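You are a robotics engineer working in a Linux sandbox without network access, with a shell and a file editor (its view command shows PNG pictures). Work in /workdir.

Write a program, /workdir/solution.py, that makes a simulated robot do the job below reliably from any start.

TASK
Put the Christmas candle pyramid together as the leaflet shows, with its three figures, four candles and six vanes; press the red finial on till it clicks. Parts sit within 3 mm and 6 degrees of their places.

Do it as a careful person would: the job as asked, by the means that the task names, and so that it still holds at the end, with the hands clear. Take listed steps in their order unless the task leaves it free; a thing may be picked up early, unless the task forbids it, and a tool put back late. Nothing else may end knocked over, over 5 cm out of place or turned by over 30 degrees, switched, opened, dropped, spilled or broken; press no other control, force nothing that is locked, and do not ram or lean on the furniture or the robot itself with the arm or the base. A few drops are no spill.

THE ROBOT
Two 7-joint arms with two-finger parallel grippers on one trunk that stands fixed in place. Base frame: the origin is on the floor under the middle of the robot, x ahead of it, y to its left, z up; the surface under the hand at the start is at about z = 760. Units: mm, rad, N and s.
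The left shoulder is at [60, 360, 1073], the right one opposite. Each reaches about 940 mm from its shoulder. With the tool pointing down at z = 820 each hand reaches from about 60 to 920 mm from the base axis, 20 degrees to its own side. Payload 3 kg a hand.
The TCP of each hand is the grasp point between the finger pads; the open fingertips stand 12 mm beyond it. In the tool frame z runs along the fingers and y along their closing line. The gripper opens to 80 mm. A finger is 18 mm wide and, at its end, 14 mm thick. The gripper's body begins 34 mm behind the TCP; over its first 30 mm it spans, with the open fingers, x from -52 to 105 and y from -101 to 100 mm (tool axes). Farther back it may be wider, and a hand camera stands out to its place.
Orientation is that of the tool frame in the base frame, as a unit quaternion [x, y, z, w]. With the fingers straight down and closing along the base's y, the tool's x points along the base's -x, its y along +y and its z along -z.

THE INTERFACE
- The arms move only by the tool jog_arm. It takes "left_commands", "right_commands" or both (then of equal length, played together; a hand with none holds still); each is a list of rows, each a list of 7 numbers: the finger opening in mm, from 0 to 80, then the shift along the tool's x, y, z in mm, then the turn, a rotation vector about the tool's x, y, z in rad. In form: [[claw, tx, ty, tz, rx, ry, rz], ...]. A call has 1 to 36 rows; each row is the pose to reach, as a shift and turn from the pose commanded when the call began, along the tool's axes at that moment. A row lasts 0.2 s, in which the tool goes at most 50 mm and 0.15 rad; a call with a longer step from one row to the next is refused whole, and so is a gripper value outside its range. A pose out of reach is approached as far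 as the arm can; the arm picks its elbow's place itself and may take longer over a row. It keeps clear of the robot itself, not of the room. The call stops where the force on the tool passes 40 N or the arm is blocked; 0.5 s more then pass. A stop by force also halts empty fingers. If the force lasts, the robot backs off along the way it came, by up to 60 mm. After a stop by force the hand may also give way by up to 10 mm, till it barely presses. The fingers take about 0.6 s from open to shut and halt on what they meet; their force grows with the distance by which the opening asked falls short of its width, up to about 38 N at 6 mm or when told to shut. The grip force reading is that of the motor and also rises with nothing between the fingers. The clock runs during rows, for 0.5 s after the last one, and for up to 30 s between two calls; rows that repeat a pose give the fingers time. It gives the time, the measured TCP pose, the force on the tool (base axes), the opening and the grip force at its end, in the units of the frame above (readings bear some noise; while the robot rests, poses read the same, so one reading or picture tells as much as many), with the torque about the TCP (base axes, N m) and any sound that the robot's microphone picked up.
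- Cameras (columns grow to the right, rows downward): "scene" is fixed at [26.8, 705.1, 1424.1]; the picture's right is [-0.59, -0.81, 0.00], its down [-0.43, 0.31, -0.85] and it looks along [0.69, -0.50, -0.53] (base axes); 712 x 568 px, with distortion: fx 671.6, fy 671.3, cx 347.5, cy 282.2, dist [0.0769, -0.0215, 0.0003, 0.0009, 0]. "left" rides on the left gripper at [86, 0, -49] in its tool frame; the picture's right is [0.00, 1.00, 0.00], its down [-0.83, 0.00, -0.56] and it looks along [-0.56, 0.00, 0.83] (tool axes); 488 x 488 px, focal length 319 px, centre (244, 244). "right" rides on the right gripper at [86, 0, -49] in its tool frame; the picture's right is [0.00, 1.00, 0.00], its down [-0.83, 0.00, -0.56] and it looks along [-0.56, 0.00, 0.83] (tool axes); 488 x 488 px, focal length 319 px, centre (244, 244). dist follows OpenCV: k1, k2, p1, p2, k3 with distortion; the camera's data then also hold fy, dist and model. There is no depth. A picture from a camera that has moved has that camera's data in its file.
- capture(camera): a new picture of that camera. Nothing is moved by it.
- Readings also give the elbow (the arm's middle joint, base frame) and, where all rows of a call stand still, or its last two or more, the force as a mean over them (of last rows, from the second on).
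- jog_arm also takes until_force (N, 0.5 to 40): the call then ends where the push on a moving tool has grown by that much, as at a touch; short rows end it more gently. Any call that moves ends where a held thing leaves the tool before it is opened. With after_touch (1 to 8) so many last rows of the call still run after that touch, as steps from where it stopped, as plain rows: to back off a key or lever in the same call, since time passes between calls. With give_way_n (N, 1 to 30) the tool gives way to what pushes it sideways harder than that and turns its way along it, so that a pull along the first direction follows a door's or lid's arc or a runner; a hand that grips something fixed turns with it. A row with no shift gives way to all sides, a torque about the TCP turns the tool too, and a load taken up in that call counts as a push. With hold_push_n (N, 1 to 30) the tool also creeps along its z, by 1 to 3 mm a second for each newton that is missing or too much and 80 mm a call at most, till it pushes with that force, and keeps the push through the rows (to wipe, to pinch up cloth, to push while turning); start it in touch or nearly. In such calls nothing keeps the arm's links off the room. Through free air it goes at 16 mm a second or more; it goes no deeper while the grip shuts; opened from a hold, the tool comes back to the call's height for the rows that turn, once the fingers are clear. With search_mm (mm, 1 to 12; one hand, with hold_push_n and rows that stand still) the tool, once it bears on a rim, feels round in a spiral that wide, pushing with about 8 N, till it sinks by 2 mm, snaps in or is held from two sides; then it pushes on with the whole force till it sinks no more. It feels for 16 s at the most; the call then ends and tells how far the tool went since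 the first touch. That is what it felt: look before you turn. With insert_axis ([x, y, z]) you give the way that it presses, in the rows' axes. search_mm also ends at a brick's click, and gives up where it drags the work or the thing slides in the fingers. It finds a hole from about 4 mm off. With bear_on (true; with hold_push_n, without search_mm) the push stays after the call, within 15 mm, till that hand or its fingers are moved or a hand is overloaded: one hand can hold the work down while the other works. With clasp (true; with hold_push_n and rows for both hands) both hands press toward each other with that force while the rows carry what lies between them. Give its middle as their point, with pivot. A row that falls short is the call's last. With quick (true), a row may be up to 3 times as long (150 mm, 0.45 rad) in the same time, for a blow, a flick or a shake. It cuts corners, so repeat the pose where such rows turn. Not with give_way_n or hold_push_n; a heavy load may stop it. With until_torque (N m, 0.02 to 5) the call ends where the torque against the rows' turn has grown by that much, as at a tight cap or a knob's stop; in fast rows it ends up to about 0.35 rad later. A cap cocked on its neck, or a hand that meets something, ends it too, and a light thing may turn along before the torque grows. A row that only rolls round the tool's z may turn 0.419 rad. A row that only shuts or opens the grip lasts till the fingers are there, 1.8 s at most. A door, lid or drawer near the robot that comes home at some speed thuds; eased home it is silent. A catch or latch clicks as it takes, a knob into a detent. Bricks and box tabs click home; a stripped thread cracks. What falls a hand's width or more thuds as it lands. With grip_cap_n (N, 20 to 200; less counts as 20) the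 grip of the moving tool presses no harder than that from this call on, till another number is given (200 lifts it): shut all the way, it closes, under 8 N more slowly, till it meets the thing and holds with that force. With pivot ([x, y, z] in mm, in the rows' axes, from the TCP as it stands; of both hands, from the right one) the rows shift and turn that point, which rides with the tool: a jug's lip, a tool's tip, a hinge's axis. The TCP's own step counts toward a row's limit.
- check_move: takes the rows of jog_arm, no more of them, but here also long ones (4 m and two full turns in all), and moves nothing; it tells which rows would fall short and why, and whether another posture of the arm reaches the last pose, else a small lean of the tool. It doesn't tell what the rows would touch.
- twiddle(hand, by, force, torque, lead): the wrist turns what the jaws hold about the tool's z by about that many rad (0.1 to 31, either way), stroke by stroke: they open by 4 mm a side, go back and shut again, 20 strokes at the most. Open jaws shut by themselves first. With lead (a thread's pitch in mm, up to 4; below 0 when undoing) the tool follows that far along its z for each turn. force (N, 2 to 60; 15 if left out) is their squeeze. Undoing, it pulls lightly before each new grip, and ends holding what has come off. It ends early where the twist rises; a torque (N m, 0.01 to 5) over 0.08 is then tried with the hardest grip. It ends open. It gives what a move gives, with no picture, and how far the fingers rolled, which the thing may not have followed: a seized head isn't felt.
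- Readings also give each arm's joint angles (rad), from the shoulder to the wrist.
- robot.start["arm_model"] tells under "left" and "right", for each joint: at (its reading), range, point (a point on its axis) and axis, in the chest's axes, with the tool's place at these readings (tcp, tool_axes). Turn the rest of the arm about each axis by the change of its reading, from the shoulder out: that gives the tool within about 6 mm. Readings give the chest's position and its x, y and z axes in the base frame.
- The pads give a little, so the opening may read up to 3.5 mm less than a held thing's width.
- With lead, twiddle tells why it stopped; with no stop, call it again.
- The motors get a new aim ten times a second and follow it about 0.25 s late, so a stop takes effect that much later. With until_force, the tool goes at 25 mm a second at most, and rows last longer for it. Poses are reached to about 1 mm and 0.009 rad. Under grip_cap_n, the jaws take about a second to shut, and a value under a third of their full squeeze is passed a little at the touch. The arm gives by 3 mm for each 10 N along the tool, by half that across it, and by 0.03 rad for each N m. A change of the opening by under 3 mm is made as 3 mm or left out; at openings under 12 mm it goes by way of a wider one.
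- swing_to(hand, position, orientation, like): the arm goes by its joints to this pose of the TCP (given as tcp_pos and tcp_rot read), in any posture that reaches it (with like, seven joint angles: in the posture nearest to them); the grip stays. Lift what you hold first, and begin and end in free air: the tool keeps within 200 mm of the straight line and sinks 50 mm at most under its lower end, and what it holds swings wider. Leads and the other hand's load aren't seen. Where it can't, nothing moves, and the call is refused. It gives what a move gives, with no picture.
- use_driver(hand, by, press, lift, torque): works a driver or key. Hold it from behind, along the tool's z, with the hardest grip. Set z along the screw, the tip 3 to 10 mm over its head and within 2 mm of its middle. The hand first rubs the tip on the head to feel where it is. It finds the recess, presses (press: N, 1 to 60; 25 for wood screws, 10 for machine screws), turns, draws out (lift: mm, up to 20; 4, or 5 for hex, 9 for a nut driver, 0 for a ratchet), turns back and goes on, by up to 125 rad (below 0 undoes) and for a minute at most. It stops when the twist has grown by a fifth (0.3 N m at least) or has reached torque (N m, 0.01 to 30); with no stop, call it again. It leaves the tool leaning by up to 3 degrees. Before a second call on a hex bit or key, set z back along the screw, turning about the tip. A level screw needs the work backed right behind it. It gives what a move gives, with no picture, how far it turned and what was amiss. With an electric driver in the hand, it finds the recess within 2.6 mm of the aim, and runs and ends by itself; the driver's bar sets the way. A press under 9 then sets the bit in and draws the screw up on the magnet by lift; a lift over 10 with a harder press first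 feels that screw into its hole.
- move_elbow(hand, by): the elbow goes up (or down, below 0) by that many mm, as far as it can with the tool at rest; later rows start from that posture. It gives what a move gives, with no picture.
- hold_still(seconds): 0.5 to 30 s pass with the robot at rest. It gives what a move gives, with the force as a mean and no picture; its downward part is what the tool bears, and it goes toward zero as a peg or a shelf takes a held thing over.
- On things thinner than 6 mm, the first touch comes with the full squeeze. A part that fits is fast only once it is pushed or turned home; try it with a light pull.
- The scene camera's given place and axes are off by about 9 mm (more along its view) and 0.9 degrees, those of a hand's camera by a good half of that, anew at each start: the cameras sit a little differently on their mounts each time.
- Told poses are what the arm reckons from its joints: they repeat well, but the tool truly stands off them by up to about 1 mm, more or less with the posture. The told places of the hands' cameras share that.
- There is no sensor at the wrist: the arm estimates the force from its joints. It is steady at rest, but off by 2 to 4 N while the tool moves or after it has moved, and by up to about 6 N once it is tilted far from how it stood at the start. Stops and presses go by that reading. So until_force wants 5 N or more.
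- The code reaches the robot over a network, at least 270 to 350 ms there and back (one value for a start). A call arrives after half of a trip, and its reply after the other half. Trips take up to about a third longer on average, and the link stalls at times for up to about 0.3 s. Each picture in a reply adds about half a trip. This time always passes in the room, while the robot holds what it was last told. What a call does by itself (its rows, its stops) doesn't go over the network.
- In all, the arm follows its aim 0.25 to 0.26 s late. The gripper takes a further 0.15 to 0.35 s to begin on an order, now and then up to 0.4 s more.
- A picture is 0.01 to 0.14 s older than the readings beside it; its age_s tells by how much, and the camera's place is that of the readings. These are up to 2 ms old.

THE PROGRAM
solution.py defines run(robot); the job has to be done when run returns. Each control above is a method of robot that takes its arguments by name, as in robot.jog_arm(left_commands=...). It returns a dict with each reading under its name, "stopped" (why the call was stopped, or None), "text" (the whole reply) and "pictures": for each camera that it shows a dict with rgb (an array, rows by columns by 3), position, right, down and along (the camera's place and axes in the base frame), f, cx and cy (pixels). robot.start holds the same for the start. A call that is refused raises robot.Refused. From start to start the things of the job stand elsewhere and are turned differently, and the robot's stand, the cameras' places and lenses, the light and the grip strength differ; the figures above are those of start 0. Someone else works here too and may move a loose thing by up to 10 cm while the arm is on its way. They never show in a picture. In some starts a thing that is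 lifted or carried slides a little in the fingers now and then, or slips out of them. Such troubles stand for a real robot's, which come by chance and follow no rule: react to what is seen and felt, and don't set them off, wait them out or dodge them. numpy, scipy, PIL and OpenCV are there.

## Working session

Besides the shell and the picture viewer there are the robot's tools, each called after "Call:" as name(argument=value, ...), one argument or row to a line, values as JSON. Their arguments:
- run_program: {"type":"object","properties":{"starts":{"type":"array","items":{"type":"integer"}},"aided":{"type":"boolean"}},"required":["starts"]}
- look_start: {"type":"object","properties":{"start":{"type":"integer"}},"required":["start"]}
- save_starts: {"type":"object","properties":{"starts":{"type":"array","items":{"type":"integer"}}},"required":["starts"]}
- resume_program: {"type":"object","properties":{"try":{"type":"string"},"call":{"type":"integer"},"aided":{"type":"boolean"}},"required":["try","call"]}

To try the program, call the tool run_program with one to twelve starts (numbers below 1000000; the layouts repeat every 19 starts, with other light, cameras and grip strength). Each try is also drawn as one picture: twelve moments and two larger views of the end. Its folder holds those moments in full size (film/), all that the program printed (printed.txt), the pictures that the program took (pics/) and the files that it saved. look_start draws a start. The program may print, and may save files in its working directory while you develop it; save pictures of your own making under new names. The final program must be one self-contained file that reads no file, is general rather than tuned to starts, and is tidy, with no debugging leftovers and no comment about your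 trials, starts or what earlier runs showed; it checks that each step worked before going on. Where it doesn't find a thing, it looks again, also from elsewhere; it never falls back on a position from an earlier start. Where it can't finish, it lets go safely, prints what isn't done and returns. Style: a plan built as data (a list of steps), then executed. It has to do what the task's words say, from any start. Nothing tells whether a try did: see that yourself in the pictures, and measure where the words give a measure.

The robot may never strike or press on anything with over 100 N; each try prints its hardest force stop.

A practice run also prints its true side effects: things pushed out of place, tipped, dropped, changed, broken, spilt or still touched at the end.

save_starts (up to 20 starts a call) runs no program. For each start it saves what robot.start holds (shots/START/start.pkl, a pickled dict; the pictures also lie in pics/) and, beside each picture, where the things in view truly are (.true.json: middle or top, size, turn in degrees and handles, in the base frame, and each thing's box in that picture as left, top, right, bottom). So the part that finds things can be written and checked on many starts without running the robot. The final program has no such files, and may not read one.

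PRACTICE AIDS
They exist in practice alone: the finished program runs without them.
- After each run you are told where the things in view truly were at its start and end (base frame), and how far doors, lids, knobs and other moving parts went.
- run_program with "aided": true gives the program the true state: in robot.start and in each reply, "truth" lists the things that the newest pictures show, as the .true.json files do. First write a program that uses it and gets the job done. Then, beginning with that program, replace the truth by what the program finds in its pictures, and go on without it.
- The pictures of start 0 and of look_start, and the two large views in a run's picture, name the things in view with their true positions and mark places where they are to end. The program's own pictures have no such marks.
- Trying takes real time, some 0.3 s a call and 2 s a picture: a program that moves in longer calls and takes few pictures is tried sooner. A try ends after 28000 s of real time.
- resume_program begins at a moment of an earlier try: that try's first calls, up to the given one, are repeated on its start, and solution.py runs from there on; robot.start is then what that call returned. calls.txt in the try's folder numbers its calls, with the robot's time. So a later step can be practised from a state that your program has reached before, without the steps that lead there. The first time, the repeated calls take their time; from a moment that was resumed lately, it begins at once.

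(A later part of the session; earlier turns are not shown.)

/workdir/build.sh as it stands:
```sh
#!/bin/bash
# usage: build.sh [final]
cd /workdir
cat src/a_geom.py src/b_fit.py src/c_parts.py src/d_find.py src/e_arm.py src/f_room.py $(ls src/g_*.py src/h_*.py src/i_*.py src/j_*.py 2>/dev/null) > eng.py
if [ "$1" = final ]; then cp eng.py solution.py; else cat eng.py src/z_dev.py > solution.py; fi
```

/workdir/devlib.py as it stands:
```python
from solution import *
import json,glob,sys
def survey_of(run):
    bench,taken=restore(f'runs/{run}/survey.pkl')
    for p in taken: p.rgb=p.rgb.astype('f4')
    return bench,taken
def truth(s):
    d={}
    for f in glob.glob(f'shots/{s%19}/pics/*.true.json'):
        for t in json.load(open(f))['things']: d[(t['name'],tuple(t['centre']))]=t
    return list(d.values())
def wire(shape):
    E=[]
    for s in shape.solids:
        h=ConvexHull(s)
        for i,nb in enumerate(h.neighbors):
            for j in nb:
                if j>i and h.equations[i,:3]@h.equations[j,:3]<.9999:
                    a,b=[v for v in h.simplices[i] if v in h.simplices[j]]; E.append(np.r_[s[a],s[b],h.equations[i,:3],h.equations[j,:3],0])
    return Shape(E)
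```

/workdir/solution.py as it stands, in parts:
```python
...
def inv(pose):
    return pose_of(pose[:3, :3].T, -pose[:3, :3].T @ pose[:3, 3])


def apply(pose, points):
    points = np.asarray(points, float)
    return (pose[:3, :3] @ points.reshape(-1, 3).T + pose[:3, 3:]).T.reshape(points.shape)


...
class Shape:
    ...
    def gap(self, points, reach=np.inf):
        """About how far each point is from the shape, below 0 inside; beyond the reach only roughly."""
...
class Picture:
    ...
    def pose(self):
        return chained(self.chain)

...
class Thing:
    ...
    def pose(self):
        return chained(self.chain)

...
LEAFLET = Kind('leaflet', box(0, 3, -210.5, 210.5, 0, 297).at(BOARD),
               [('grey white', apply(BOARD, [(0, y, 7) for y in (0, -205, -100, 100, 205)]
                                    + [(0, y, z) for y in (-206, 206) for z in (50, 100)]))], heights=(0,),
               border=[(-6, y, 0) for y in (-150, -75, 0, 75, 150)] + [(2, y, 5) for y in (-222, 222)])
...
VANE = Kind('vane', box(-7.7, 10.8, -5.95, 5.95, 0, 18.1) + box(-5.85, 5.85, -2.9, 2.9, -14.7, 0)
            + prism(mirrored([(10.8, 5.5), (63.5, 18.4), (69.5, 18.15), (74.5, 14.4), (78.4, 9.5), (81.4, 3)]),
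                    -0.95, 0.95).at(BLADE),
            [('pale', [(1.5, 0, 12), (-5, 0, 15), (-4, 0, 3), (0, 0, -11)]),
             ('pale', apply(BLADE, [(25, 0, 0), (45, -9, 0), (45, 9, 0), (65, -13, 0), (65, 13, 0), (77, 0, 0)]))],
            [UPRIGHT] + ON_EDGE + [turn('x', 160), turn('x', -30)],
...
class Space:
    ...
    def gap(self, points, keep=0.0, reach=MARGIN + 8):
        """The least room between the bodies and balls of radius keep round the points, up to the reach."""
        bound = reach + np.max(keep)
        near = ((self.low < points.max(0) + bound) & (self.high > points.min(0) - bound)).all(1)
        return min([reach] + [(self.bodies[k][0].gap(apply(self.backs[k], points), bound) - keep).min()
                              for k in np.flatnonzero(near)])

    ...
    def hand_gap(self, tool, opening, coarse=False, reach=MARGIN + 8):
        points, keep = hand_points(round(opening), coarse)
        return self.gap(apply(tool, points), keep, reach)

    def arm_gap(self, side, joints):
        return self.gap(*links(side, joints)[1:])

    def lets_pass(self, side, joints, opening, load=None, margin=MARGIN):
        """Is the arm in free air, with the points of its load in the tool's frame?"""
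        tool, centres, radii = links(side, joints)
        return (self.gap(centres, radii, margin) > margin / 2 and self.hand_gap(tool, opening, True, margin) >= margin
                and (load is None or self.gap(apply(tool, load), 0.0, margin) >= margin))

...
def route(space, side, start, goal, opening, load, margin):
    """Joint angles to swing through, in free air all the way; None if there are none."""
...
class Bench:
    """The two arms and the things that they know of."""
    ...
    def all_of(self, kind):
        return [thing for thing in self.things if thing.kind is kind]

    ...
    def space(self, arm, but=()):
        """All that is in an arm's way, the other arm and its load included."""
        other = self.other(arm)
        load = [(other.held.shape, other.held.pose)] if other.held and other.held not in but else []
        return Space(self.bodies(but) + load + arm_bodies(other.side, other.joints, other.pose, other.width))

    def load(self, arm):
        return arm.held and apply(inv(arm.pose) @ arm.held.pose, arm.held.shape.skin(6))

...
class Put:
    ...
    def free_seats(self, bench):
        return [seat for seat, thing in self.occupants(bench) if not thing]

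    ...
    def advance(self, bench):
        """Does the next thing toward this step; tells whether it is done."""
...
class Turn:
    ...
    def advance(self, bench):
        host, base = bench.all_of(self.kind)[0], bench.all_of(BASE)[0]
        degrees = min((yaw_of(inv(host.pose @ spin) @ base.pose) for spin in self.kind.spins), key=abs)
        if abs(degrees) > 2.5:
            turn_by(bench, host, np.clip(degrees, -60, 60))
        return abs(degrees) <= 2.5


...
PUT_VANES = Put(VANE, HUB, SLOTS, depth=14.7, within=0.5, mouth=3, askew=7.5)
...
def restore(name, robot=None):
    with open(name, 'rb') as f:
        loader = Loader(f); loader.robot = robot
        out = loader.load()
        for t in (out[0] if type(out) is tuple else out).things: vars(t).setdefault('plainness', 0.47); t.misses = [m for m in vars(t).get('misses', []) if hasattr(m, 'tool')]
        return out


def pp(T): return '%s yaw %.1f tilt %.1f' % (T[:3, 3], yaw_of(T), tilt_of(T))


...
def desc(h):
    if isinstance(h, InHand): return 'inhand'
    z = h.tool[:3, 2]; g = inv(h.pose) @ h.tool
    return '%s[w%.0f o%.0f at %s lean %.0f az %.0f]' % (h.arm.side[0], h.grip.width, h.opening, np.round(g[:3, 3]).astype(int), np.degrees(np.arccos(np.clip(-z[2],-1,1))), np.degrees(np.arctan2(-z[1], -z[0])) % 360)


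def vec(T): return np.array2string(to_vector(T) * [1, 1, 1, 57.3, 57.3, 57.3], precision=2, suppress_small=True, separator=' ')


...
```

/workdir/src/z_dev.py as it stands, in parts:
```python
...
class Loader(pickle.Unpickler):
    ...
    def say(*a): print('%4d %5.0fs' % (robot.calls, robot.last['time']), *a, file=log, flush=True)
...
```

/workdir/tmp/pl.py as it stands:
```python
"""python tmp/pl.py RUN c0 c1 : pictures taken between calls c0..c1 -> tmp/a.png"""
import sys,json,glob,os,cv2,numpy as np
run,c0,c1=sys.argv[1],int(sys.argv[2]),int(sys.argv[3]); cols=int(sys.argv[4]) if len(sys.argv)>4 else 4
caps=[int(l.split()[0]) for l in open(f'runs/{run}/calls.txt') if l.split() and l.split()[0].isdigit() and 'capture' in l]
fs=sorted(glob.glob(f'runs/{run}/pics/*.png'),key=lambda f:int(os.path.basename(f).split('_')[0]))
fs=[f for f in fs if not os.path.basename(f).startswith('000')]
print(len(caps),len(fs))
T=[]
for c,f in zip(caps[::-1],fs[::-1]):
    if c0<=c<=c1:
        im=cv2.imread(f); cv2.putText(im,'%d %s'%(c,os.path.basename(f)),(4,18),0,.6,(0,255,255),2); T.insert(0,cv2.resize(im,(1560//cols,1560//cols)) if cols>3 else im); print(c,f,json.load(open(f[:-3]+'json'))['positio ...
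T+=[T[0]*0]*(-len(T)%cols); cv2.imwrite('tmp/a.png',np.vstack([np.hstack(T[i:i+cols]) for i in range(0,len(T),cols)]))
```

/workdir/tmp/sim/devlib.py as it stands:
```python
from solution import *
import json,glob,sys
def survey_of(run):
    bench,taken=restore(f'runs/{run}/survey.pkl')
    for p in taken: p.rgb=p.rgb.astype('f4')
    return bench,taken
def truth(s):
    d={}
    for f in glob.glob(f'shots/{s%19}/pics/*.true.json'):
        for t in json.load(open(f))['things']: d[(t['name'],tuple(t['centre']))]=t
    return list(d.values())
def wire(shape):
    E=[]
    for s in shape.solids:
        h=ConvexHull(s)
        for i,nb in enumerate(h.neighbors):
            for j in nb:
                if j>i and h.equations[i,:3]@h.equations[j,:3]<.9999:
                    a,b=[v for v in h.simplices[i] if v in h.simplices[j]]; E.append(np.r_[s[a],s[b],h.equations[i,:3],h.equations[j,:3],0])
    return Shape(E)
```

```bash
cd /workdir && awk '$1>=612 && $1<=742' runs/027_start75/log.txt | cut -c1-190
```

```text
 612  1057s   track vane  0.7 n12 in hand [ 0.49  0.06  0.22  0.26 -0.14  0.07] on host [ -29.68    0.2    35.08    0.14   -0.06 -179.64]
 613  1064s     l jog_arm 11 {'until_force': 7} tcp [774.3 110.9 965.4] F [ 0.7 -1.   0.3] w 1.6 
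 615  1064s   track vane  0.81 n2 in hand [ 0.8   0.03  0.39  0.4  -0.33  0.15] on host [ -30.04   -0.37   16.84   -0.16    0.01 -179.98]
 616  1068s     l jog_arm 8  tcp [778.1 169.5 965.5] F [ 0.5 -2.2 -1. ] w 18.6 
 618  1068s   track vane  0.7 n12 [769.65  49.68 954.89] yaw 87.2 tilt 3.7 on host [-30.29  -0.99  17.47  -3.28   4.48 179.48]
 618  1068s choose NONE ['[ 924.61 -310.48  768.07] yaw -100.9 tilt 90.4', '[ 771.47 -157.56  784.98] yaw -0.1 tilt 2.8']
 618  1068s choose NONE ['[ 924.61 -310.48  768.07] yaw -100.9 tilt 90.4', '[ 771.47 -157.56  784.98] yaw -0.1 tilt 2.8']
 618  1068s choose NONE ['[ 924.61 -310.48  768.07] yaw -100.9 tilt 90.4', '[ 771.47 -157.56  784.98] yaw -0.1 tilt 2.8']
 618  1068s choose NONE ['[ 924.61 -310.48  768.07] yaw -100.9 tilt 90.4', '[ 771.47 -157.56  784.98] yaw -0.1 tilt 2.8']
 618  1068s choose NONE ['[ 924.61 -310.48  768.07] yaw -100.9 tilt 90.4', '[ 771.47 -157.56  784.98] yaw -0.1 tilt 2.8']
 618  1068s choose NONE ['[ 924.61 -310.48  768.07] yaw -100.9 tilt 90.4', '[ 771.47 -157.56  784.98] yaw -0.1 tilt 2.8']
 618  1068s choose_any ('r[w2 o24 at [ 74 -10   6] lean 23 az 171]', '[ 924.61 -310.48  768.07] yaw -100.9 tilt 90.4', 'span 8 skew 16 cost 1.7')
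 619  1074s     r jog_arm 1  tcp [ 705.9   59.2 1021.3] F [ 1.4 -0.3  1.3] w 23.8 
 620  1076s     r swing_to   tcp [ 706.6   60.3 1091.1] F [ 1.  -0.4  1.5] w 23.8 
 621  1078s     r swing_to   tcp [ 746.6 -160.5  972.7] F [ 0.6  0.2 -0.6] w 23.8 
 622  1080s     r swing_to   tcp [ 896.4 -378.2  839. ] F [ 0.2 -0.4  1.1] w 23.8 
 623  1080s   track vane  0.75 n2 [ 924.48 -311.46  767.46] yaw -100.8 tilt 90.6
 624  1082s     r jog_arm 4  tcp [ 909.9 -381.   808.5] F [ 2.8 -2.4  0.8] w 23.8 
 625  1082s   track vane  0.8 n2 [ 924.98 -310.62  766.75] yaw -100.7 tilt 90.6
 626  1084s     r jog_arm 5 {'until_force': 10} tcp [ 917.8 -381.2  787.3] F [ 0.  -0.8  2.4] w 23.8 
 627  1086s     r jog_arm 1  tcp [ 917.9 -381.5  786.6] F [ 0.  -0.6  2.6] w 1.6 
 628  1087s     r jog_arm 4  tcp [ 917.4 -381.7  824.5] F [ 2.1 -0.9  0.9] w 1.6 
 629  1087s   track vane  0.74 n13 in hand [-7.32 -0.15  0.74  0.88 -0.54 -0.75]
 629  1087s choose vane cost 7.0 [ 941.27 -305.26  814.02] yaw -112.4 tilt 97.1 inhand => l[w12 o28 at [ 4  0 15] lean 85 az 97] -> l[w12 o22 at [ 4  0 15] lean 10 az 146]
 630  1090s     r swing_to   tcp [ 794.  -296.6  872.6] F [ 0.8 -2.3  0.6] w 1.6 
 631  1093s     r swing_to   tcp [ 639.2 -179.1  879.7] F [ 0.4 -2.7  0.6] w 1.6 
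 632  1094s     l swing_to   tcp [708.7 170.3 964. ] F [ 1.1 -1.1  0.3] w 18.6 
 633  1096s     l swing_to   tcp [565.1   9.7 987.6] F [ 0.7  0.4 -0.7] w 18.6 
 634  1098s     l swing_to   tcp [ 567.5 -118.6  921.3] F [ 1.  -0.9 -0.4] w 18.6 
 636  1098s   track vane  0.73 n3 in hand [ 0.37 -0.   -2.13  0.26 -0.65 -0.69]
 637  1100s     l jog_arm 1  tcp [ 567.6 -118.6  921.2] F [ 1.  -0.8 -0.4] w 18.6 
 637  1100s PRINT put a vane on the hub: the vane lies otherwise than planned for
 637  1100s choose vane cost 7.1 [ 575.44 -184.93  916.23] yaw -1.9 tilt 91.0 inhand => l[w12 o28 at [ 4  0 15] lean 58 az 47] -> l[w12 o22 at [ 4  0 15] lean 10 az 146]
 638  1104s     l swing_to   tcp [ 500.7  439.8 1080.8] F [ 0.9 -0.2 -2.5] w 18.6 
 639  1106s     r swing_to   tcp [639.4 -58.7 990.5] F [ 1.  -2.   1.8] w 1.6 
 640  1110s     l swing_to   tcp [ 634.9  -16.2 1076.9] F [ 0.3 -1.6  0.2] w 18.6 
 642  1110s   track vane  0.78 n2 in hand [-0.8   0.07 -1.77 -0.17 -0.44 -0.32]
 643  1113s     l jog_arm 5  tcp [ 618.   -32.2 1063.9] F [ 0.6 -2.8 -0.8] w 27.6 
 644  1113s   track vane  0.78 n2 in hand [-0.79  0.07 -1.75 -0.16 -0.49 -0.34]
 645  1116s     l jog_arm 5 {'until_force': 10} tcp [ 605.1  -46.2 1051.6] F [ 0.3 -1.1 -1.7] w 27.6 
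 646  1117s     l jog_arm 1  tcp [ 605.1  -45.9 1051.6] F [-0.9 -1.2 -1.9] w 11.4 
 647  1120s     r jog_arm 8  tcp [ 648.2 -112.4  990. ] F [ 1.  -3.1  0.7] w 18.5 
 648  1120s   track vane  0.68 n12 in hand [ 0.67  0.04  0.28 -0.08  0.34 -0.34]
 648  1120s choose vane cost 2.3 [ 593.04  -56.45 1048.16] yaw -1.7 tilt 67.3 inhand  -> l[w12 o22 at [ 4  0 16] lean 10 az 147]
 649  1123s     l swing_to   tcp [ 672.6   -6.3 1086.4] F [ 0.1 -1.9 -1. ] w 11.4 
 650  1124s     l swing_to   tcp [ 751.4   24.1 1040.3] F [ 0.3  0.3 -2.4] w 11.4 
 651  1126s     r swing_to   tcp [ 729.7  -94.6 1059.4] F [-0.9 -2.   0.8] w 18.5 
 652  1128s     r swing_to   tcp [ 823.9 -107.9 1001.2] F [ 0.2 -2.3  0.2] w 18.5 
 654  1128s   track vane  0.74 n3 in hand [ 1.63 -0.    1.36  0.11 -1.4  -0.01] on host [ -4.06 -20.7   86.59  -0.74   1.76  59.6 ]
 655  1134s     l jog_arm 17 {'until_force': 10} tcp [797.3   3.9 989.1] F [-1.4 -1.5 -2.6] w 11.4 
 657  1134s   track vane  0.74 n2 in hand [ 1.64 -0.    1.32  0.1  -1.4   0.01] on host [14.71 26.17 35.43 -0.19 -0.28 60.64]
 658  1138s     l jog_arm 11 {'until_force': 7} tcp [797.2   3.5 970.3] F [0.6 0.5 0.7] w 11.4 
 660  1138s   track vane  0.75 n2 in hand [ 1.63  0.01  1.33  0.27 -1.32  0.06] on host [15.33 26.1  16.6  -0.03 -0.1  59.  ]
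 661  1142s     l jog_arm 8  tcp [ 790.     9.3 1024.9] F [-1.4 -1.4 -1.4] w 22.4 
 663  1142s   track vane  0.76 n2 [795.67   3.76 954.19] yaw -32.3 tilt 2.9 on host [15.34 26.55 16.75 -1.24  2.26 59.86]
 663  1142s choose NONE ['[ 771.47 -157.56  784.98] yaw -0.1 tilt 2.8']
 663  1142s choose NONE ['[ 771.47 -157.56  784.98] yaw -0.1 tilt 2.8']
 663  1142s choose NONE ['[ 771.47 -157.56  784.98] yaw -0.1 tilt 2.8']
 663  1142s choose NONE ['[ 771.47 -157.56  784.98] yaw -0.1 tilt 2.8']
 663  1142s choose NONE ['[ 771.47 -157.56  784.98] yaw -0.1 tilt 2.8']
 663  1142s choose NONE ['[ 771.47 -157.56  784.98] yaw -0.1 tilt 2.8']
 663  1142s choose_any ('r[w21 o37 at [ 0 -2 23] lean 28 az 248]', '[ 771.47 -157.56  784.98] yaw -0.1 tilt 2.8', 'span 21 skew 0 cost 7.0')
 664  1146s     r swing_to   tcp [ 673.8 -106.8 1191.7] F [ 1.6 -2.3  1. ] w 18.5 
 665  1154s     r swing_to   tcp [ 760.6 -190.5  868.6] F [ 0.9 -3.2  0.5] w 18.5 
 666  1154s   track vane  0.87 n2 [ 771.12 -160.36  785.13] yaw 0.1 tilt 2.4
 667  1157s     r jog_arm 7  tcp [ 768.6 -172.4  827.2] F [ 0.  -0.1  2.2] w 37.5 
 668  1157s   track vane  0.86 n2 [ 771.   -160.53  784.69] yaw 0.1 tilt 2.5
 669  1159s     r jog_arm 5 {'until_force': 10} tcp [ 772.6 -162.2  807. ] F [ 0.6 -2.2  1.5] w 37.5 
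 670  1161s     r jog_arm 1  tcp [ 772.5 -162.6  808. ] F [ 0.1 -4.   4.5] w 20.2 
 671  1164s     r jog_arm 13  tcp [ 773.  -159.2  920.3] F [ 0.2 -2.9 -3.8] w 18.8 
 672  1164s   track vane LOST 0.29 n13 in hand [0. 0. 0. 0. 0. 0.]
 672  1164s PRINT put a vane on the hub: the vane is not where it was
 673  1168s     l swing_to   tcp [ 792.2    9.  1028.5] F [-0.3 -2.2 -2. ] w 22.4 
 675  1170s     l swing_to   tcp [ 722.2    9.4 1029.2] F [ 0.  -0.4 -0.3] w 22.4 
 676  1173s     l swing_to   tcp [ 488.4 -117.6 1050.3] F [ 0.6 -1.2  0.8] w 22.4 
 677  1176s     l swing_to   tcp [ 624.6 -123.7  919.6] F [-0.4  0.2 -0.1] w 22.4 
 679  1176s   track vane LOST 0.37 n32 in hand [0. 0. 0. 0. 0. 0.]
 679  1176s choose NONE ['[ 771.04 -157.82  897.43] yaw 0.0 tilt 2.6']
 679  1176s choose NONE ['[ 771.04 -157.82  897.43] yaw 0.0 tilt 2.6']
 679  1176s choose NONE ['[ 771.04 -157.82  897.43] yaw 0.0 tilt 2.6']
 679  1176s choose NONE ['[ 771.04 -157.82  897.43] yaw 0.0 tilt 2.6']
 680  1187s     l swing_to   tcp [ 500.4  440.2 1080.5] F [-0.4 -1.  -1. ] w 22.4 
 681  1189s     r swing_to   tcp [ 528.3 -101.9  940.2] F [ 1.1 -1.1 -2.6] w 18.0 
 682  1191s     r swing_to   tcp [590.8 -66.1 903.8] F [ 1.1 -0.7 -0.5] w 0.0 STOP stopped (right hand): the held thing left the tool; the commanded pose is now the measured one
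 682  1191s PRINT put a vane on the hub: the vane is not where it was
 683  1196s     l swing_to   tcp [481.   42.2 927.8] F [ 0.4 -0.9 -1.7] w 22.4 
 685  1199s     l swing_to   tcp [451.5  27.7 947.3] F [-0.3 -1.5 -0.5] w 22.4 
 686  1201s     l swing_to   tcp [571.8 148.4 852.5] F [ 1.6 -2.8 -2.2] w 22.4 
 687  1203s     l swing_to   tcp [642.2 147.9 851.9] F [ 1.6 -1.5 -0.1] w 22.4 
 689  1208s     l swing_to   tcp [481.2 118.1 849.6] F [ 0.1  0.  -1.8] w 22.4 
 690  1208s seek vane [('0.94', [583, -34, 814], 5)]
 690  1208s choose vane cost 2.5 [562.38 -63.96 807.93] yaw 55.6 tilt 4.8 l[w12 o28 at [ 5  0 16] lean 5 az 232]  -> l[w12 o22 at [ 5  0 15] lean 0 az 309]
 691  1217s     r swing_to   tcp [ 500.6 -440.  1078.9] F [ 2.6 -3.2  0.4] w 0.0 
 692  1222s     l swing_to   tcp [561.6 -64.7 873. ] F [-0.1 -1.9 -1.1] w 22.4 
 693  1222s   track vane  0.77 n2 [562.7  -63.33 807.35] yaw 55.8 tilt 5.0
 694  1224s     l jog_arm 5  tcp [563.2 -62.8 845.8] F [ 0.  -2.2 -0.1] w 28.4 
 695  1224s   track vane  0.74 n2 [562.71 -63.35 807.34] yaw 55.8 tilt 5.1
 696  1227s     l jog_arm 5 {'until_force': 10} tcp [564.5 -60.7 823.3] F [ 1.2 -0.6 -0.5] w 28.4 
 697  1228s     l jog_arm 1  tcp [564.4 -60.7 823.5] F [ 1.1 -0.5 -0.4] w 11.4 
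 698  1229s     l jog_arm 2  tcp [564.4 -61.  826.5] F [-0.4 -1.2 -0.3] w 11.4 
 699  1229s   track vane  0.72 n2 in hand [-0.02  0.1   0.68  0.23  0.27 -0.12]
 699  1229s choose vane cost 1.4 [562.8  -64.01 810.29] yaw 55.8 tilt 5.2 inhand  -> l[w12 o22 at [ 5  0 16] lean 0 az 258]
 700  1232s     l swing_to   tcp [516.6 -17.1 963.4] F [-0.5  0.3 -1.6] w 11.4 
 701  1234s     l swing_to   tcp [ 740.8   38.  1035.7] F [ 0.3 -1.5 -2.1] w 11.4 
 702  1240s     r swing_to   tcp [578.2  53.2 955.8] F [ 0.2 -3.6  2.7] w 0.0 
 703  1241s     r swing_to   tcp [648.3  53.6 956.3] F [-0.6 -1.4  2.2] w 0.0 
 705  1241s   track vane  0.7 n12 in hand [-0.11  0.05  0.8  -0.08  0.33 -0.03] on host [ -11.66  -28.75   82.     -0.59    0.75 -119.3 ]
 706  1248s     l jog_arm 12 {'until_force': 10} tcp [743.8  40.8 989.1] F [ 0.3  0.4 -1. ] w 11.4 
 708  1248s   track vane  0.74 n2 in hand [-0.11  0.    0.65 -0.15  0.09  0.05] on host [ -14.2   -25.95   35.54    0.1     0.51 -120.12]
 709  1250s     l jog_arm 4 {'until_force': 10} tcp [744.3  42.  989.2] F [-1.2 -2.4 -0.8] w 11.4 
 711  1250s   track vane  0.75 n2 in hand [-0.11 -0.01  0.62 -0.13  0.05  0.07] on host [ -14.96  -25.57   35.5     0.27   -0.12 -120.03]
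 712  1255s     l jog_arm 11 {'until_force': 7} tcp [743.8  41.7 970.1] F [1.3 0.7 0.8] w 11.4 
 714  1255s   track vane  0.82 n2 in hand [-0.07 -0.02  0.4   0.13 -0.16  0.13] on host [ -14.74  -26.19   16.83    0.03   -0.25 -119.62]
 715  1259s     l jog_arm 8  tcp [ 743.4   41.2 1019.4] F [ 1.6  0.1 -1.3] w 22.4 
 717  1259s   track vane  0.79 n3 [745.65  38.33 955.06] yaw 147.3 tilt 3.1 on host [ -14.74  -26.81   17.44    3.37    2.05 -118.64]
 717  1259s CHECKPOINT 15 call 717 real 2088
 717  1259s choose finial cost 8.9 [ 675.32 -391.44  779.47] yaw -130.8 tilt 90.1 r[w19 o29 at [-5  0 -2] lean 3 az 231] => l[w19 o35 at [-1  0 25] lean 50 az 140] -> l[w19 o35 at [-1  0 25]
 718  1264s     r jog_arm 5 {'until_force': 14} tcp [625.   53.7 951.6] F [ 0.9 -2.5  2.5] w 0.0 
 719  1267s     r swing_to   tcp [ 544.1 -251.5  811.1] F [ 2.9 -0.8  2.4] w 0.0 
 720  1270s     r swing_to   tcp [ 672.3 -392.5  834.9] F [2.6 0.2 1.7] w 0.0 
 721  1270s   track finial LOST 0.06 n3 [ 675.32 -391.44  779.47] yaw -130.8 tilt 90.1
 721  1270s PRINT put a finial on the spindle: the finial is not where it was
 722  1272s     r swing_to   tcp [ 670.8 -396.2  859. ] F [-0.5 -1.  -0.2] w 0.0 
 724  1277s     r swing_to   tcp [ 691.7 -421.4  859.1] F [ 0.8 -0.4 -1.2] w 0.0 
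 725  1277s   track finial LOST 0.05 n3 [ 675.32 -391.44  779.47] yaw -130.8 tilt 90.1
 726  1279s     r swing_to   tcp [ 692.4 -505.3  945.8] F [ 2.2 -0.7 -0.2] w 0.0 
 728  1283s     r swing_to   tcp [ 747.  -308.8  940.3] F [ 2.  -2.1  0.1] w 0.0 
 730  1286s     r swing_to   tcp [ 688.9 -290.7  982.9] F [2.8 0.4 1.7] w 0.0 
 731  1289s     r swing_to   tcp [ 656.6 -271.4  918.7] F [1.7 0.  0.8] w 0.0 
 732  1289s seek finial [('1.13', [627, -519, 769], 90)]
 732  1289s choose finial cost 10.7 [ 610.01 -524.73  769.49] yaw -72.5 tilt 90.2 r[w19 o25 at [-5  0 -2] lean 4 az 290] => l[w19 o35 at [-1  0 25] lean 50 az 140] -> l[w19 o35 at [-1  0 25]
 733  1297s     r swing_to   tcp [ 610.1 -528.4  827.9] F [ 1.1 -2.   0.8] w 0.0 
 734  1297s   track finial  0.73 n2 [ 610.08 -525.27  769.47] yaw -72.6 tilt 89.8
 735  1300s     r jog_arm 5  tcp [ 609.  -526.7  795.5] F [1.7 0.9 2.8] w 25.0 
 736  1300s   track finial  0.79 n2 [ 610.19 -525.11  769.23] yaw -72.5 tilt 89.8
 737  1302s     r jog_arm 5 {'until_force': 10} tcp [ 608.8 -525.8  773.6] F [ 0.5 -0.4  1.6] w 24.9 
 738  1303s     r jog_arm 1  tcp [ 608.8 -525.7  773.7] F [ 0.9 -0.7  0.6] w 17.0 
 739  1304s     r jog_arm 3  tcp [ 608.9 -524.6  799.6] F [ 1.4 -0.8  0.9] w 17.0 
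 740  1304s   track finial  0.76 n2 in hand [-0.14  0.04 -0.3   0.03  0.05  0.05]
 740  1304s choose finial cost 5.6 [ 610.01 -524.1   795.46] yaw 113.3 tilt 90.4 inhand => l[w19 o35 at [-1  0 25] lean 50 az 140] -> l[w19 o35 at [-1  0 25] lean 10 az 142]
 741  1308s     r swing_to   tcp [ 651.4 -347.7  880.7] F [ 1.1 -0.8  1.3] w 17.0 
 742  1311s     r swing_to   tcp [ 639.7 -178.8  880. ] F [ 1.1 -0.5  2. ] w 17.0 
```

```bash
cd /workdir && python tmp/pl.py 027_start75 666 695 5 >/dev/null
```

```text
(no output)
```

View /workdir/tmp/a.png

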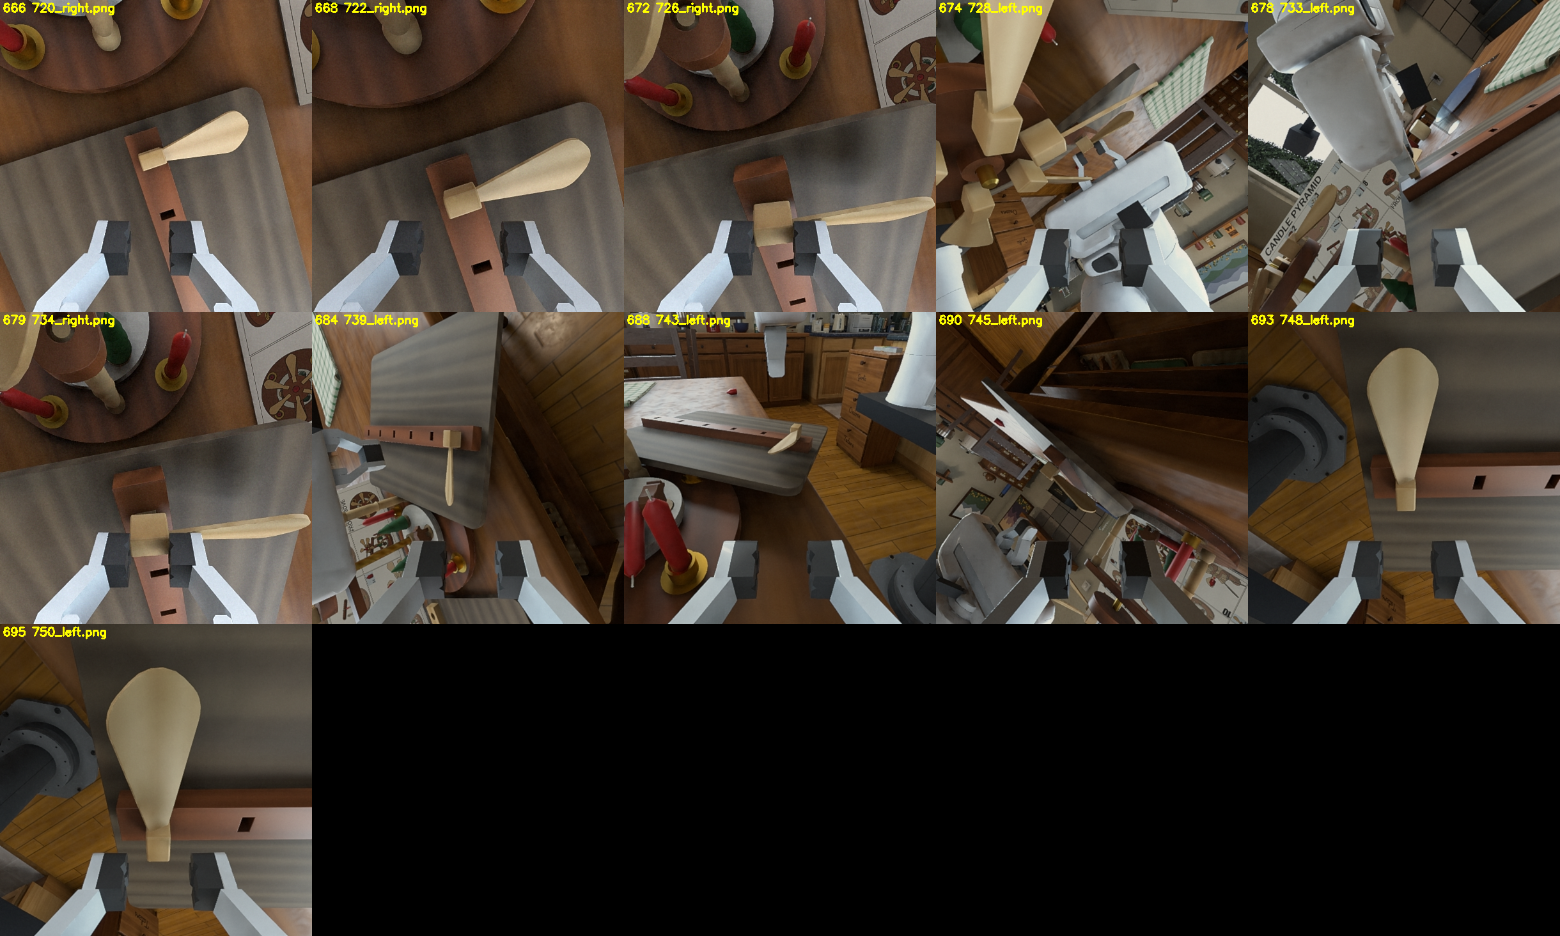

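```bash
cd /workdir && for s in 76 78 79; do echo "=== $s"; grep -E "PRINT|STOP|REFUSED|heard" runs/027_start$s/log.txt | cut -c1-170 | uniq -f2 | head -24; done
```

```text
=== 76
 497   950s PRINT put a vane on the hub: the vane is not where it was
 603  1159s PRINT put a vane on the hub: the vane lies otherwise than planned for
 605  1185s PRINT put a vane on the hub: the right arm has no free way
 605  1185s PRINT FAILED at step 14 Trouble('it could not put a vane on the hub')
 605  1185s PRINT calls 605 sim 1185.2 real 2477 cpu 555 MB 393
=== 78
 193   377s PRINT put a bear on the turntable: the bear is not where it was
 379   727s     r jog_arm 11 {'until_force': 7} tcp [834.1  44.8 856.1] F [ 1.3 -4.8  2. ] w 12.6 STOP stopped in row 7 (right hand): the force on the tool changed by as 
 667  1260s PRINT put a vane on the hub: the right arm has no free way
 667  1260s PRINT FAILED at step 14 Trouble('it could not put a vane on the hub')
 667  1260s PRINT calls 667 sim 1260.1 real 2386 cpu 460 MB 366
=== 79
 279   534s PRINT put a beam on the base: the beam is not where it was
 585  1057s     r swing_to   tcp [ 756.8 -258.9  953. ] F [-1.8  3.2  3.3] w 0.0 STOP stopped (right hand): the held thing left the tool; the commanded pose is now the me
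 585  1057s PRINT put a vane on the hub: the vane is not where it was
 640  1174s     r swing_to   tcp [ 633.5 -211.1  941. ] F [-0.8  0.7  0.9] w 0.0 STOP stopped (right hand): the held thing left the tool; the commanded pose is now the me
 640  1174s PRINT put a vane on the hub: the vane is not where it was
 641  1178s     l swing_to   tcp [ 624.7  167.1 1006.1] F [ 0.8 -0.6  4.2] w 18.4  heard: thud, thud
 713  1347s PRINT put a vane on the hub: a vane was not found
1032  2251s PRINT FAILED at step 14 Trouble('it could not put a vane on the hub')
1032  2251s PRINT calls 1032 sim 2251.3 real 3266 cpu 583 MB 405
```

```bash
cd /workdir && awk '$1>=588' runs/027_start76/log.txt | cut -c1-200 | uniq | head -40; echo; awk '$1>=655' runs/027_start78/log.txt | cut -c1-200| uniq | head -30; echo;  awk '$1>=570 && $1<=586 || $1>=624 && $1<=641' runs/027_start79/log.txt | cut -c1-200 | uniq
```

```text
 588  1130s     r swing_to   tcp [606.3 -21.9 987.3] F [-0.4  0.9 -1.5] w 28.2 
 589  1132s     r swing_to   tcp [ 860.3 -279.8  839.4] F [-0.6  0.   0.5] w 28.2 
 590  1132s   track vane  0.81 n2 [ 846.   -264.72  775.66] yaw -25.6 tilt 75.6
 591  1135s     r jog_arm 6  tcp [ 888.1 -284.7  805.5] F [-1.4  1.6 -0.3] w 28.2 
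 592  1135s   track vane  0.8 n2 [ 845.98 -264.93  775.84] yaw -25.5 tilt 75.6
 593  1137s     r jog_arm 5 {'until_force': 10} tcp [ 903.  -287.6  789.3] F [-1.4 -1.6  0.5] w 28.2 
 594  1139s     r jog_arm 1  tcp [ 903.6 -286.3  792.9] F [0.5 1.4 4.5] w 1.4 
 595  1141s     r jog_arm 7  tcp [ 902.3 -286.4  831.3] F [ 0.8 -0.6  1. ] w 1.4 
 596  1141s   track vane  0.72 n13 in hand [ 0.2   0.12 -0.28  0.56  0.19 -0.07]
 596  1141s choose NONE ['[ 843.66 -267.96  821.13] yaw -24.7 tilt 108.2']
 597  1149s     r swing_to   tcp [ 639.5 -179.4  879.9] F [-0.3 -2.2 -1. ] w 1.4 
 598  1152s     l swing_to   tcp [ 588.6    8.5 1186.4] F [ 1.5 -0.7 -1. ] w 18.4 
 599  1155s     l swing_to   tcp [ 538.9 -106.6  919.8] F [0.2 0.1 0.6] w 18.4 
 600  1156s     l swing_to   tcp [ 609.9 -106.8  920.2] F [ 1.   0.9 -0.3] w 18.4 
 602  1156s   track vane  0.69 n3 in hand [ 7.57  0.02 -0.95  0.23 -2.63  0.14]
 603  1159s     l jog_arm 1  tcp [ 608.8 -107.8  920.4] F [ 1.6  0.4 -0.5] w 18.4 
 603  1159s PRINT put a vane on the hub: the vane lies otherwise than planned for
 603  1159s choose NONE ['[ 642.33 -155.98  931.86] yaw -119.3 tilt 113.6']
 604  1182s     l swing_to   tcp [490.8  87.6 953.3] F [ 2.   0.6 -1.4] w 18.4 
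 605  1185s     l swing_to   tcp [ 500.8  440.2 1080.4] F [ 0.2  2.6 -0.2] w 18.4 
 605  1185s PRINT put a vane on the hub: the right arm has no free way
 605  1185s choose NONE ['[ 642.33 -155.98  931.86] yaw -119.3 tilt 113.6']
 605  1185s PRINT put a vane on the hub: the right arm has no free way
 605  1185s choose NONE ['[ 642.33 -155.98  931.86] yaw -119.3 tilt 113.6']
 605  1185s PRINT put a vane on the hub: the right arm has no free way
 605  1185s choose NONE ['[ 642.33 -155.98  931.86] yaw -119.3 tilt 113.6']
 605  1185s PRINT put a vane on the hub: the right arm has no free way
 605  1185s choose NONE ['[ 642.33 -155.98  931.86] yaw -119.3 tilt 113.6']
 605  1185s PRINT put a vane on the hub: the right arm has no free way
 605  1185s choose NONE ['[ 642.33 -155.98  931.86] yaw -119.3 tilt 113.6']
 605  1185s PRINT put a vane on the hub: the right arm has no free way
 605  1185s choose NONE ['[ 642.33 -155.98  931.86] yaw -119.3 tilt 113.6']
 605  1185s PRINT put a vane on the hub: the right arm has no free way
 605  1185s choose NONE ['[ 642.33 -155.98  931.86] yaw -119.3 tilt 113.6']
 605  1185s PRINT put a vane on the hub: the right arm has no free way
 605  1185s choose NONE ['[ 642.33 -155.98  931.86] yaw -119.3 tilt 113.6']
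 605  1185s PRINT put a vane on the hub: the right arm has no free way
 605  1185s choose NONE ['[ 642.33 -155.98  931.86] yaw -119.3 tilt 113.6']
 605  1185s PRINT put a vane on the hub: the right arm has no free way
 605  1185s choose NONE ['[ 642.33 -155.98  931.86] yaw -119.3 tilt 113.6']

 656  1225s   track vane  0.72 n3 [773.76 148.37 954.71] yaw 84.6 tilt 3.0 on host [ -30.24   -0.12   17.37    4.52    0.03 -179.76]
 656  1225s choose NONE ['[818.39 -74.93 777.28] yaw 38.3 tilt 74.2', '[ 875.28 -396.41  779.64] yaw -165.9 tilt 149.1']
 656  1225s choose_any ('r[w2 o32 at [ 42 -14   6] lean 51 az 248]', '[818.39 -74.93 777.28] yaw 38.3 tilt 74.2', 'span 16 skew 39 cost 4.5')
 657  1230s     r swing_to   tcp [461.4 -79.9 798.2] F [ 0.7 -0.5 -0.6] w 18.3 
 658  1234s     r swing_to   tcp [760.2 -93.4 833.3] F [ 0.6 -4.   2.4] w 18.3 
 659  1236s     r swing_to   tcp [829.7 -93.4 834. ] F [ 0.6 -3.2  1.4] w 18.3 
 660  1236s   track vane  0.74 n2 [820.4  -74.81 777.13] yaw 38.7 tilt 75.0
 661  1239s     r jog_arm 6  tcp [844.4 -62.5 806.8] F [ 1.3 -4.5  1.8] w 31.3 
 662  1239s   track vane  0.75 n2 [820.33 -74.46 775.97] yaw 38.9 tilt 74.9
 663  1241s     r jog_arm 5 {'until_force': 10} tcp [850.7 -46.3 792.4] F [ 0.7 -3.8  1.3] w 31.3 
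 664  1243s     r jog_arm 1  tcp [851.  -45.  795.7] F [-0.2 -1.8  6.6] w 1.3 
 665  1245s     r jog_arm 9  tcp [848.9 -47.2 863.6] F [ 1.  -4.2  0.9] w 1.3 
 666  1245s   track vane  0.75 n5 in hand [ 4.13  0.07 -2.25  0.34 -1.41  0.58]
 666  1245s choose NONE ['[835.93 -85.37 850.48] yaw 57.0 tilt 109.2']
 667  1260s     l swing_to   tcp [ 500.3  440.1 1080.5] F [ 0.8 -0.5  0.9] w 28.3 
 667  1260s PRINT put a vane on the hub: the right arm has no free way
 667  1260s choose NONE ['[835.93 -85.37 850.48] yaw 57.0 tilt 109.2']
 667  1260s PRINT put a vane on the hub: the right arm has no free way
 667  1260s choose NONE ['[835.93 -85.37 850.48] yaw 57.0 tilt 109.2']
 667  1260s PRINT put a vane on the hub: the right arm has no free way
 667  1260s choose NONE ['[835.93 -85.37 850.48] yaw 57.0 tilt 109.2']
 667  1260s PRINT put a vane on the hub: the right arm has no free way
 667  1260s choose NONE ['[835.93 -85.37 850.48] yaw 57.0 tilt 109.2']
 667  1260s PRINT put a vane on the hub: the right arm has no free way
 667  1260s choose NONE ['[835.93 -85.37 850.48] yaw 57.0 tilt 109.2']
 667  1260s PRINT put a vane on the hub: the right arm has no free way
 667  1260s choose NONE ['[835.93 -85.37 850.48] yaw 57.0 tilt 109.2']
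 667  1260s PRINT put a vane on the hub: the right arm has no free way
 667  1260s choose NONE ['[835.93 -85.37 850.48] yaw 57.0 tilt 109.2']
 667  1260s PRINT put a vane on the hub: the right arm has no free way

 570  1027s   track vane  0.8 n2 in hand [-0.6   0.03 -0.21 -0.02 -0.61  0.05] on host [ 14.88 -25.95  17.15  -0.81  -1.2  -60.45]
 571  1031s     r jog_arm 8  tcp [ 738.4    4.1 1018.9] F [-1.  -1.2 -0.1] w 18.4 
 573  1031s   track vane  0.8 n2 [742.62   6.11 954.65] yaw -155.4 tilt 2.7 on host [ 15.14 -26.45  16.94   1.45   2.03 -59.97]
 573  1031s choose vane cost 7.2 [ 771.95 -414.42  784.98] yaw -0.1 tilt 2.7 r[w12 o28 at [ 6  0 15] lean 13 az 2]  -> r[w12 o28 at [ 6  0 15] lean 10 az 147]
 574  1036s     r swing_to   tcp [ 721.9 -195.7 1027.4] F [-2.2 -0.8 -0.7] w 18.4 
 575  1039s     r swing_to   tcp [ 789.9 -414.6  852. ] F [-1.1  1.   0.5] w 18.4 
 576  1039s   track vane  0.8 n2 [ 772.46 -415.88  785.76] yaw -0.0 tilt 3.0
 577  1042s     r jog_arm 5  tcp [ 783.6 -415.   821.7] F [-1.8 -1.6  0.3] w 28.4 
 578  1042s   track vane  0.79 n2 [ 772.23 -415.67  786.24] yaw -0.1 tilt 3.1
 579  1044s     r jog_arm 5 {'until_force': 10} tcp [ 778.9 -415.6  800.9] F [-2.2  0.2  0.2] w 28.4 
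 580  1046s     r jog_arm 1  tcp [ 778.9 -415.7  800.9] F [-2.   0.1  0.2] w 11.2 
 581  1048s     r jog_arm 8  tcp [ 778.4 -414.7  852.3] F [-0.5 -1.2 -0.9] w 11.2 
 582  1048s   track vane  0.66 n13 in hand [-0.2  -0.17 -0.52 -0.17  0.03  0.09]
 582  1048s choose vane cost 5.1 [ 772.21 -415.1   837.75] yaw -0.1 tilt 2.6 inhand  -> r[w12 o22 at [ 5  0 15] lean 10 az 148]
 583  1051s     l jog_arm 5 {'until_force': 14} tcp [625.7 -46.2 976. ] F [2.1 3.7 2.8] w 29.6 
 584  1055s     l swing_to   tcp [ 500.9  440.6 1080.5] F [0.2 0.4 1.6] w 29.6 
 585  1057s     r swing_to   tcp [ 756.8 -258.9  953. ] F [-1.8  3.2  3.3] w 0.0 STOP stopped (right hand): the held thing left the tool; the commanded pose is now the measured one heard: thud
 585  1057s PRINT put a vane on the hub: the vane is not where it was
 586  1063s     l swing_to   tcp [ 555.6 -201.  1016.2] F [0.7 0.9 4.4] w 29.6 
 624  1141s   track vane  0.68 n12 in hand [-1.41 -0.1   1.32  0.25  0.05 -0.49] on host [-29.89   0.07  35.93  -0.14   0.33 179.63]
 625  1148s     l jog_arm 11 {'until_force': 7} tcp [778.4 111.5 966.2] F [ 0.4 -1.9  5.4] w 1.6 
 627  1148s   track vane  0.73 n2 in hand [-0.5  -0.07  1.45  0.43 -0.63 -0.36] on host [ -30.11    0.17   16.79   -0.93   -0.4  -179.  ]
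 628  1152s     l jog_arm 8  tcp [784.4 167.9 965.9] F [-0.4 -1.7  3.2] w 18.4 
 630  1152s   track vane  0.63 n12 [773.44  48.52 955.18] yaw 84.7 tilt 2.4 on host [ -30.34   -0.18   17.39    2.69   -2.03 -179.61]
 630  1152s choose NONE ['[ 713.8  -234.99  789.86] yaw -76.1 tilt 150.3', '[ 595.07 -197.03  767.03] yaw -109.6 tilt 89.2']
 630  1152s choose_any ('r[w2 o22 at [ 64 -13   6] lean 21 az 115]', '[ 595.07 -197.03  767.03] yaw -109.6 tilt 89.2', 'span 6 skew 17 cost 1.4')
 631  1159s     r swing_to   tcp [ 637.    55.4 1111.6] F [ 0.9 -1.3  0.8] w 28.4 
 632  1161s     r swing_to   tcp [ 571.  -238.8  843.6] F [ 2.4 -0.3 -0.1] w 28.4 
 633  1161s   track vane  0.85 n2 [ 594.55 -197.13  767.03] yaw -109.4 tilt 89.3
 634  1164s     r jog_arm 6  tcp [ 576.6 -249.6  809.6] F [0.  0.  0.7] w 22.4 
 635  1164s   track vane  0.84 n2 [ 594.85 -197.02  766.64] yaw -109.5 tilt 89.4
 636  1167s     r jog_arm 5 {'until_force': 10} tcp [ 580.  -257.5  788.5] F [ 0.8 -0.2 -0.5] w 22.4 
 637  1168s     r jog_arm 1  tcp [ 580.3 -257.1  790.6] F [ 0.9 -0.3  5. ] w 1.2 
 638  1170s     r jog_arm 7  tcp [ 579.7 -256.9  838.9] F [ 0.5  0.1 -0.9] w 1.2 
 639  1170s   track vane  0.78 n2 in hand [-0.47  0.1  -0.9   1.12  0.02 -0.19]
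 639  1170s choose vane cost 7.0 [ 592.93 -196.19  819.95] yaw -109.9 tilt 104.6 inhand => l[w12 o28 at [ 4  0 15] lean 114 az 89] -> l[w12 o28 at [ 4  0 15] lean 10 az 143]
 640  1174s     r swing_to   tcp [ 633.5 -211.1  941. ] F [-0.8  0.7  0.9] w 0.0 STOP stopped (right hand): the held thing left the tool; the commanded pose is now the measured one heard: thud
 640  1174s PRINT put a vane on the hub: the vane is not where it was
 641  1178s     l swing_to   tcp [ 624.7  167.1 1006.1] F [ 0.8 -0.6  4.2] w 18.4  heard: thud, thud
```

```bash
cd /workdir && cat > tmp/w76.py <<'E'
import sys; sys.path.insert(0,'.')
from devlib import *
import solution as S
for s in (76,78):
    bench,_=restore(f'runs/027_start{s}/last.pkl'); L,R=bench.arms
    print(s,'base',bench.things[0].middle,'R',R.pose[:3,3],R.pose[:3,2],R.joints,'held',pp(R.held.pose), 'grip',vec(inv(R.held.pose)@R.pose))
    print([ (np.round(t.middle).tolist(),bool(t.parent)) for t in bench.all_of(VANE)], 'leaflet',pp(bench.all_of(LEAFLET)[0].pose))
    sp=bench.space(R); load=bench.load(R)
    print('gaps arm',sp.arm_gap('right',R.joints),'hand',sp.hand_gap(R.pose,R.width,True),'load',sp.gap(apply(R.pose,load)), 'free',sp.lets_pass('right',R.joints,R.width,load,16))
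    def travel(bench,arm,tool,joints,insist=True):
        print('travel',arm.side,tool[:3,3],tool[:3,2],joints); sp=bench.space(arm)
        print('  goal free',sp.lets_pass(arm.side,joints,arm.width,bench.load(arm),18), sp.arm_gap(arm.side,joints),sp.hand_gap(tool,arm.width,True),arm.held and sp.gap(apply(tool,bench.load(arm))))
        t=time.time(); print('  route',route(sp,arm.side,arm.joints,joints,arm.width,bench.load(arm),16),time.time()-t)
        raise KeyboardInterrupt
    Bench.travel=travel
    for n in ('choose_relay','choose_detour'):
        t=time.time(); w=getattr(S,n)(bench,R.held,PUT_VANES.free_seats(bench),PUT_VANES.rise); print(n,w and (w[0],w[2] and [desc(h) for h in w[2]], w[2] and w[2][0].tool[:3,3]),time.time()-t)
    try: PUT_VANES.advance(bench)
    except KeyboardInterrupt: pass
E
python tmp/w76.py
```

```text
76 base [769.79 119.69 776.5 ] R [ 640.52 -179.76  880.14] [-0.25  0.43 -0.86] [-0.08  0.55  0.29  1.85  0.41  0.99 -1.65] held [ 642.33 -155.98  931.86] yaw -119.3 tilt 113.6 grip [ 55.96  -7.87   7.03 -56.7   37.75 -21.77]
[([718.0, 77.0, 956.0], True), ([637.0, -168.0, 897.0], True), ([822.0, 162.0, 957.0], True), ([833.0, 95.0, 956.0], True), ([814.0, -52.0, 787.0], False), ([793.0, -372.0, 770.0], False)] leaflet [925.97 146.01 761.4 ] yaw 2.4 tilt 0.0
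gaps arm 30.0 hand 30.0 load 30.0 free True
choose_relay None 6.069610834121704
choose_detour None 10.464784383773804
travel right [603.46  36.19 890.  ] [ 0.  0. -1.] [ 0.26  0.63  0.43  1.71 -0.33  0.87 -0.75]
  goal free False 30.0 -3.173029719128121 30.0
  route None 0.8285415172576904
78 base [770.05 119.15 776.5 ] R [849.31 -48.18 864.81] [ 0.3   0.72 -0.63] [ 0.34  1.08 -0.06  1.08  1.24  0.73  1.64] held [835.93 -85.37 850.48] yaw 57.0 tilt 109.2 grip [ 40.52  -9.25   6.31 -57.39  35.25 -20.17]
[([853.0, -53.0, 856.0], True), ([764.0, 51.0, 956.0], True), ([840.0, -404.0, 773.0], False), ([710.0, 91.0, 956.0], True), ([777.0, 185.0, 956.0], True), ([832.0, 146.0, 957.0], True)] leaflet [916.66 122.65 761.4 ] yaw -2.6 tilt 0.0
gaps arm 30.0 hand 30.0 load 30.0 free True
choose_relay None 1.614861249923706
choose_detour None 5.714530944824219
travel right [603.46  35.64 890.  ] [ 0.  0. -1.] [ 0.25  0.63  0.43  1.71 -0.33  0.87 -0.75]
  goal free False 30.0 1.9457166564181847 30.0
  route None 1.395378589630127
```

```bash
cd /workdir && cat > tmp/x70.py <<'E'
r=robot.start
for s in ('left','right'): say(s,r[s+'_tcp_pos'],r[s+'_tcp_rot'],r[s+'_joint angles'],r[s+'_force'])
p=robot.capture(camera='scene')
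for t in p.get('truth',[]): say(t.get('name'),t.get('centre'),t.get('turn'))
E
echo '{"from":"027_start70/ck14.pkl","exec":"tmp/x70.py","until":0}' > dev.json; ./build.sh
```

```text
(no output)
```

Call:
resume_program(
  try="027_start70",
  call=629,
  aided=true,
)

```text
start 70: the program ran to its end; ended at 1235 s after 1 calls; force stops 0; side effects: pyr vane0 is still touched; pyr vane2 is still touched; pyr hub is still touched; picture: runs/028_start70/film.png
truly, at the start (base frame, mm): pyramid base middle [770.0, 20.0, 776.0], turned -90.0 degrees; pyramid turntable middle [700.0, 250.0, 785.0], turned -90.0 degrees; pyramid spindle middle [848.0, 413.0, 874.0], turned -90.0 degrees; little bear middle [785.0, 395.0, 786.0], turned 81.0 degrees; little spruce middle [592.0, 272.0, 793.0], turned -82.0 degrees; little spruce middle [672.0, 420.0, 803.0], turned -165.0 degrees; turned pillar middle [848.0, 457.0, 849.0], turned -90.0 degrees; turned pillar middle [848.0, 369.0, 849.0], turned -90.0 degrees; cross beam middle [643.0, -440.0, 776.0], turned -138.0 degrees; pyramid candle middle [848.0, 325.0, 807.0], turned -90.0 degrees; pyramid candle middle [848.0, 281.0, 807.0], turned -90.0 degrees; pyramid candle middle [848.0, 237.0, 807.0], turned -90.0 degrees; pyramid candle middle [848.0, 193.0, 807.0], turned -90.0 degrees; rotor hub middle [594.0, -21.0, 773.0], turned -6.0 degrees; rotor vane middle [644.0, -201.0, 780.0], turned 31.0 degrees; rotor vane middle [783.0, -182.0, 780.0], turned -113.0 degrees
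truly, at the end (base frame, mm): pyramid base middle [686.0, 73.0, 777.0], turned -166.0 degrees; pyramid turntable middle [688.0, 75.0, 798.0], turned -165.0 degrees; pyramid spindle middle [696.0, 79.0, 870.0], turned 160.0 degrees; little bear middle [678.0, 114.0, 803.0], turned -165.0 degrees; little spruce middle [729.0, 65.0, 818.0], turned -53.0 degrees; little spruce middle [662.0, 47.0, 823.0], turned 10.0 degrees; turned pillar middle [769.0, 94.0, 844.0], turned 141.0 degrees; turned pillar middle [607.0, 76.0, 847.0], turned 139.0 degrees; cross beam middle [701.0, 82.0, 911.0], turned -169.0 degrees; pyramid candle middle [638.0, -7.0, 818.0], turned 138.0 degrees; pyramid candle middle [606.0, 121.0, 818.0], turned -155.0 degrees; pyramid candle middle [734.0, 153.0, 818.0], turned -177.0 degrees; pyramid candle middle [766.0, 26.0, 818.0], turned 160.0 degrees; rotor hub middle [705.0, 84.0, 951.0], turned 111.0 degrees; rotor vane middle [570.0, 81.0, 884.0], turned -42.0 degrees; rotor vane middle [784.0, -183.0, 780.0], turned -113.0 degrees
ALL STEPS DONE
calls 493 sim 1234.1 real 2 cpu 2 MB 90
```

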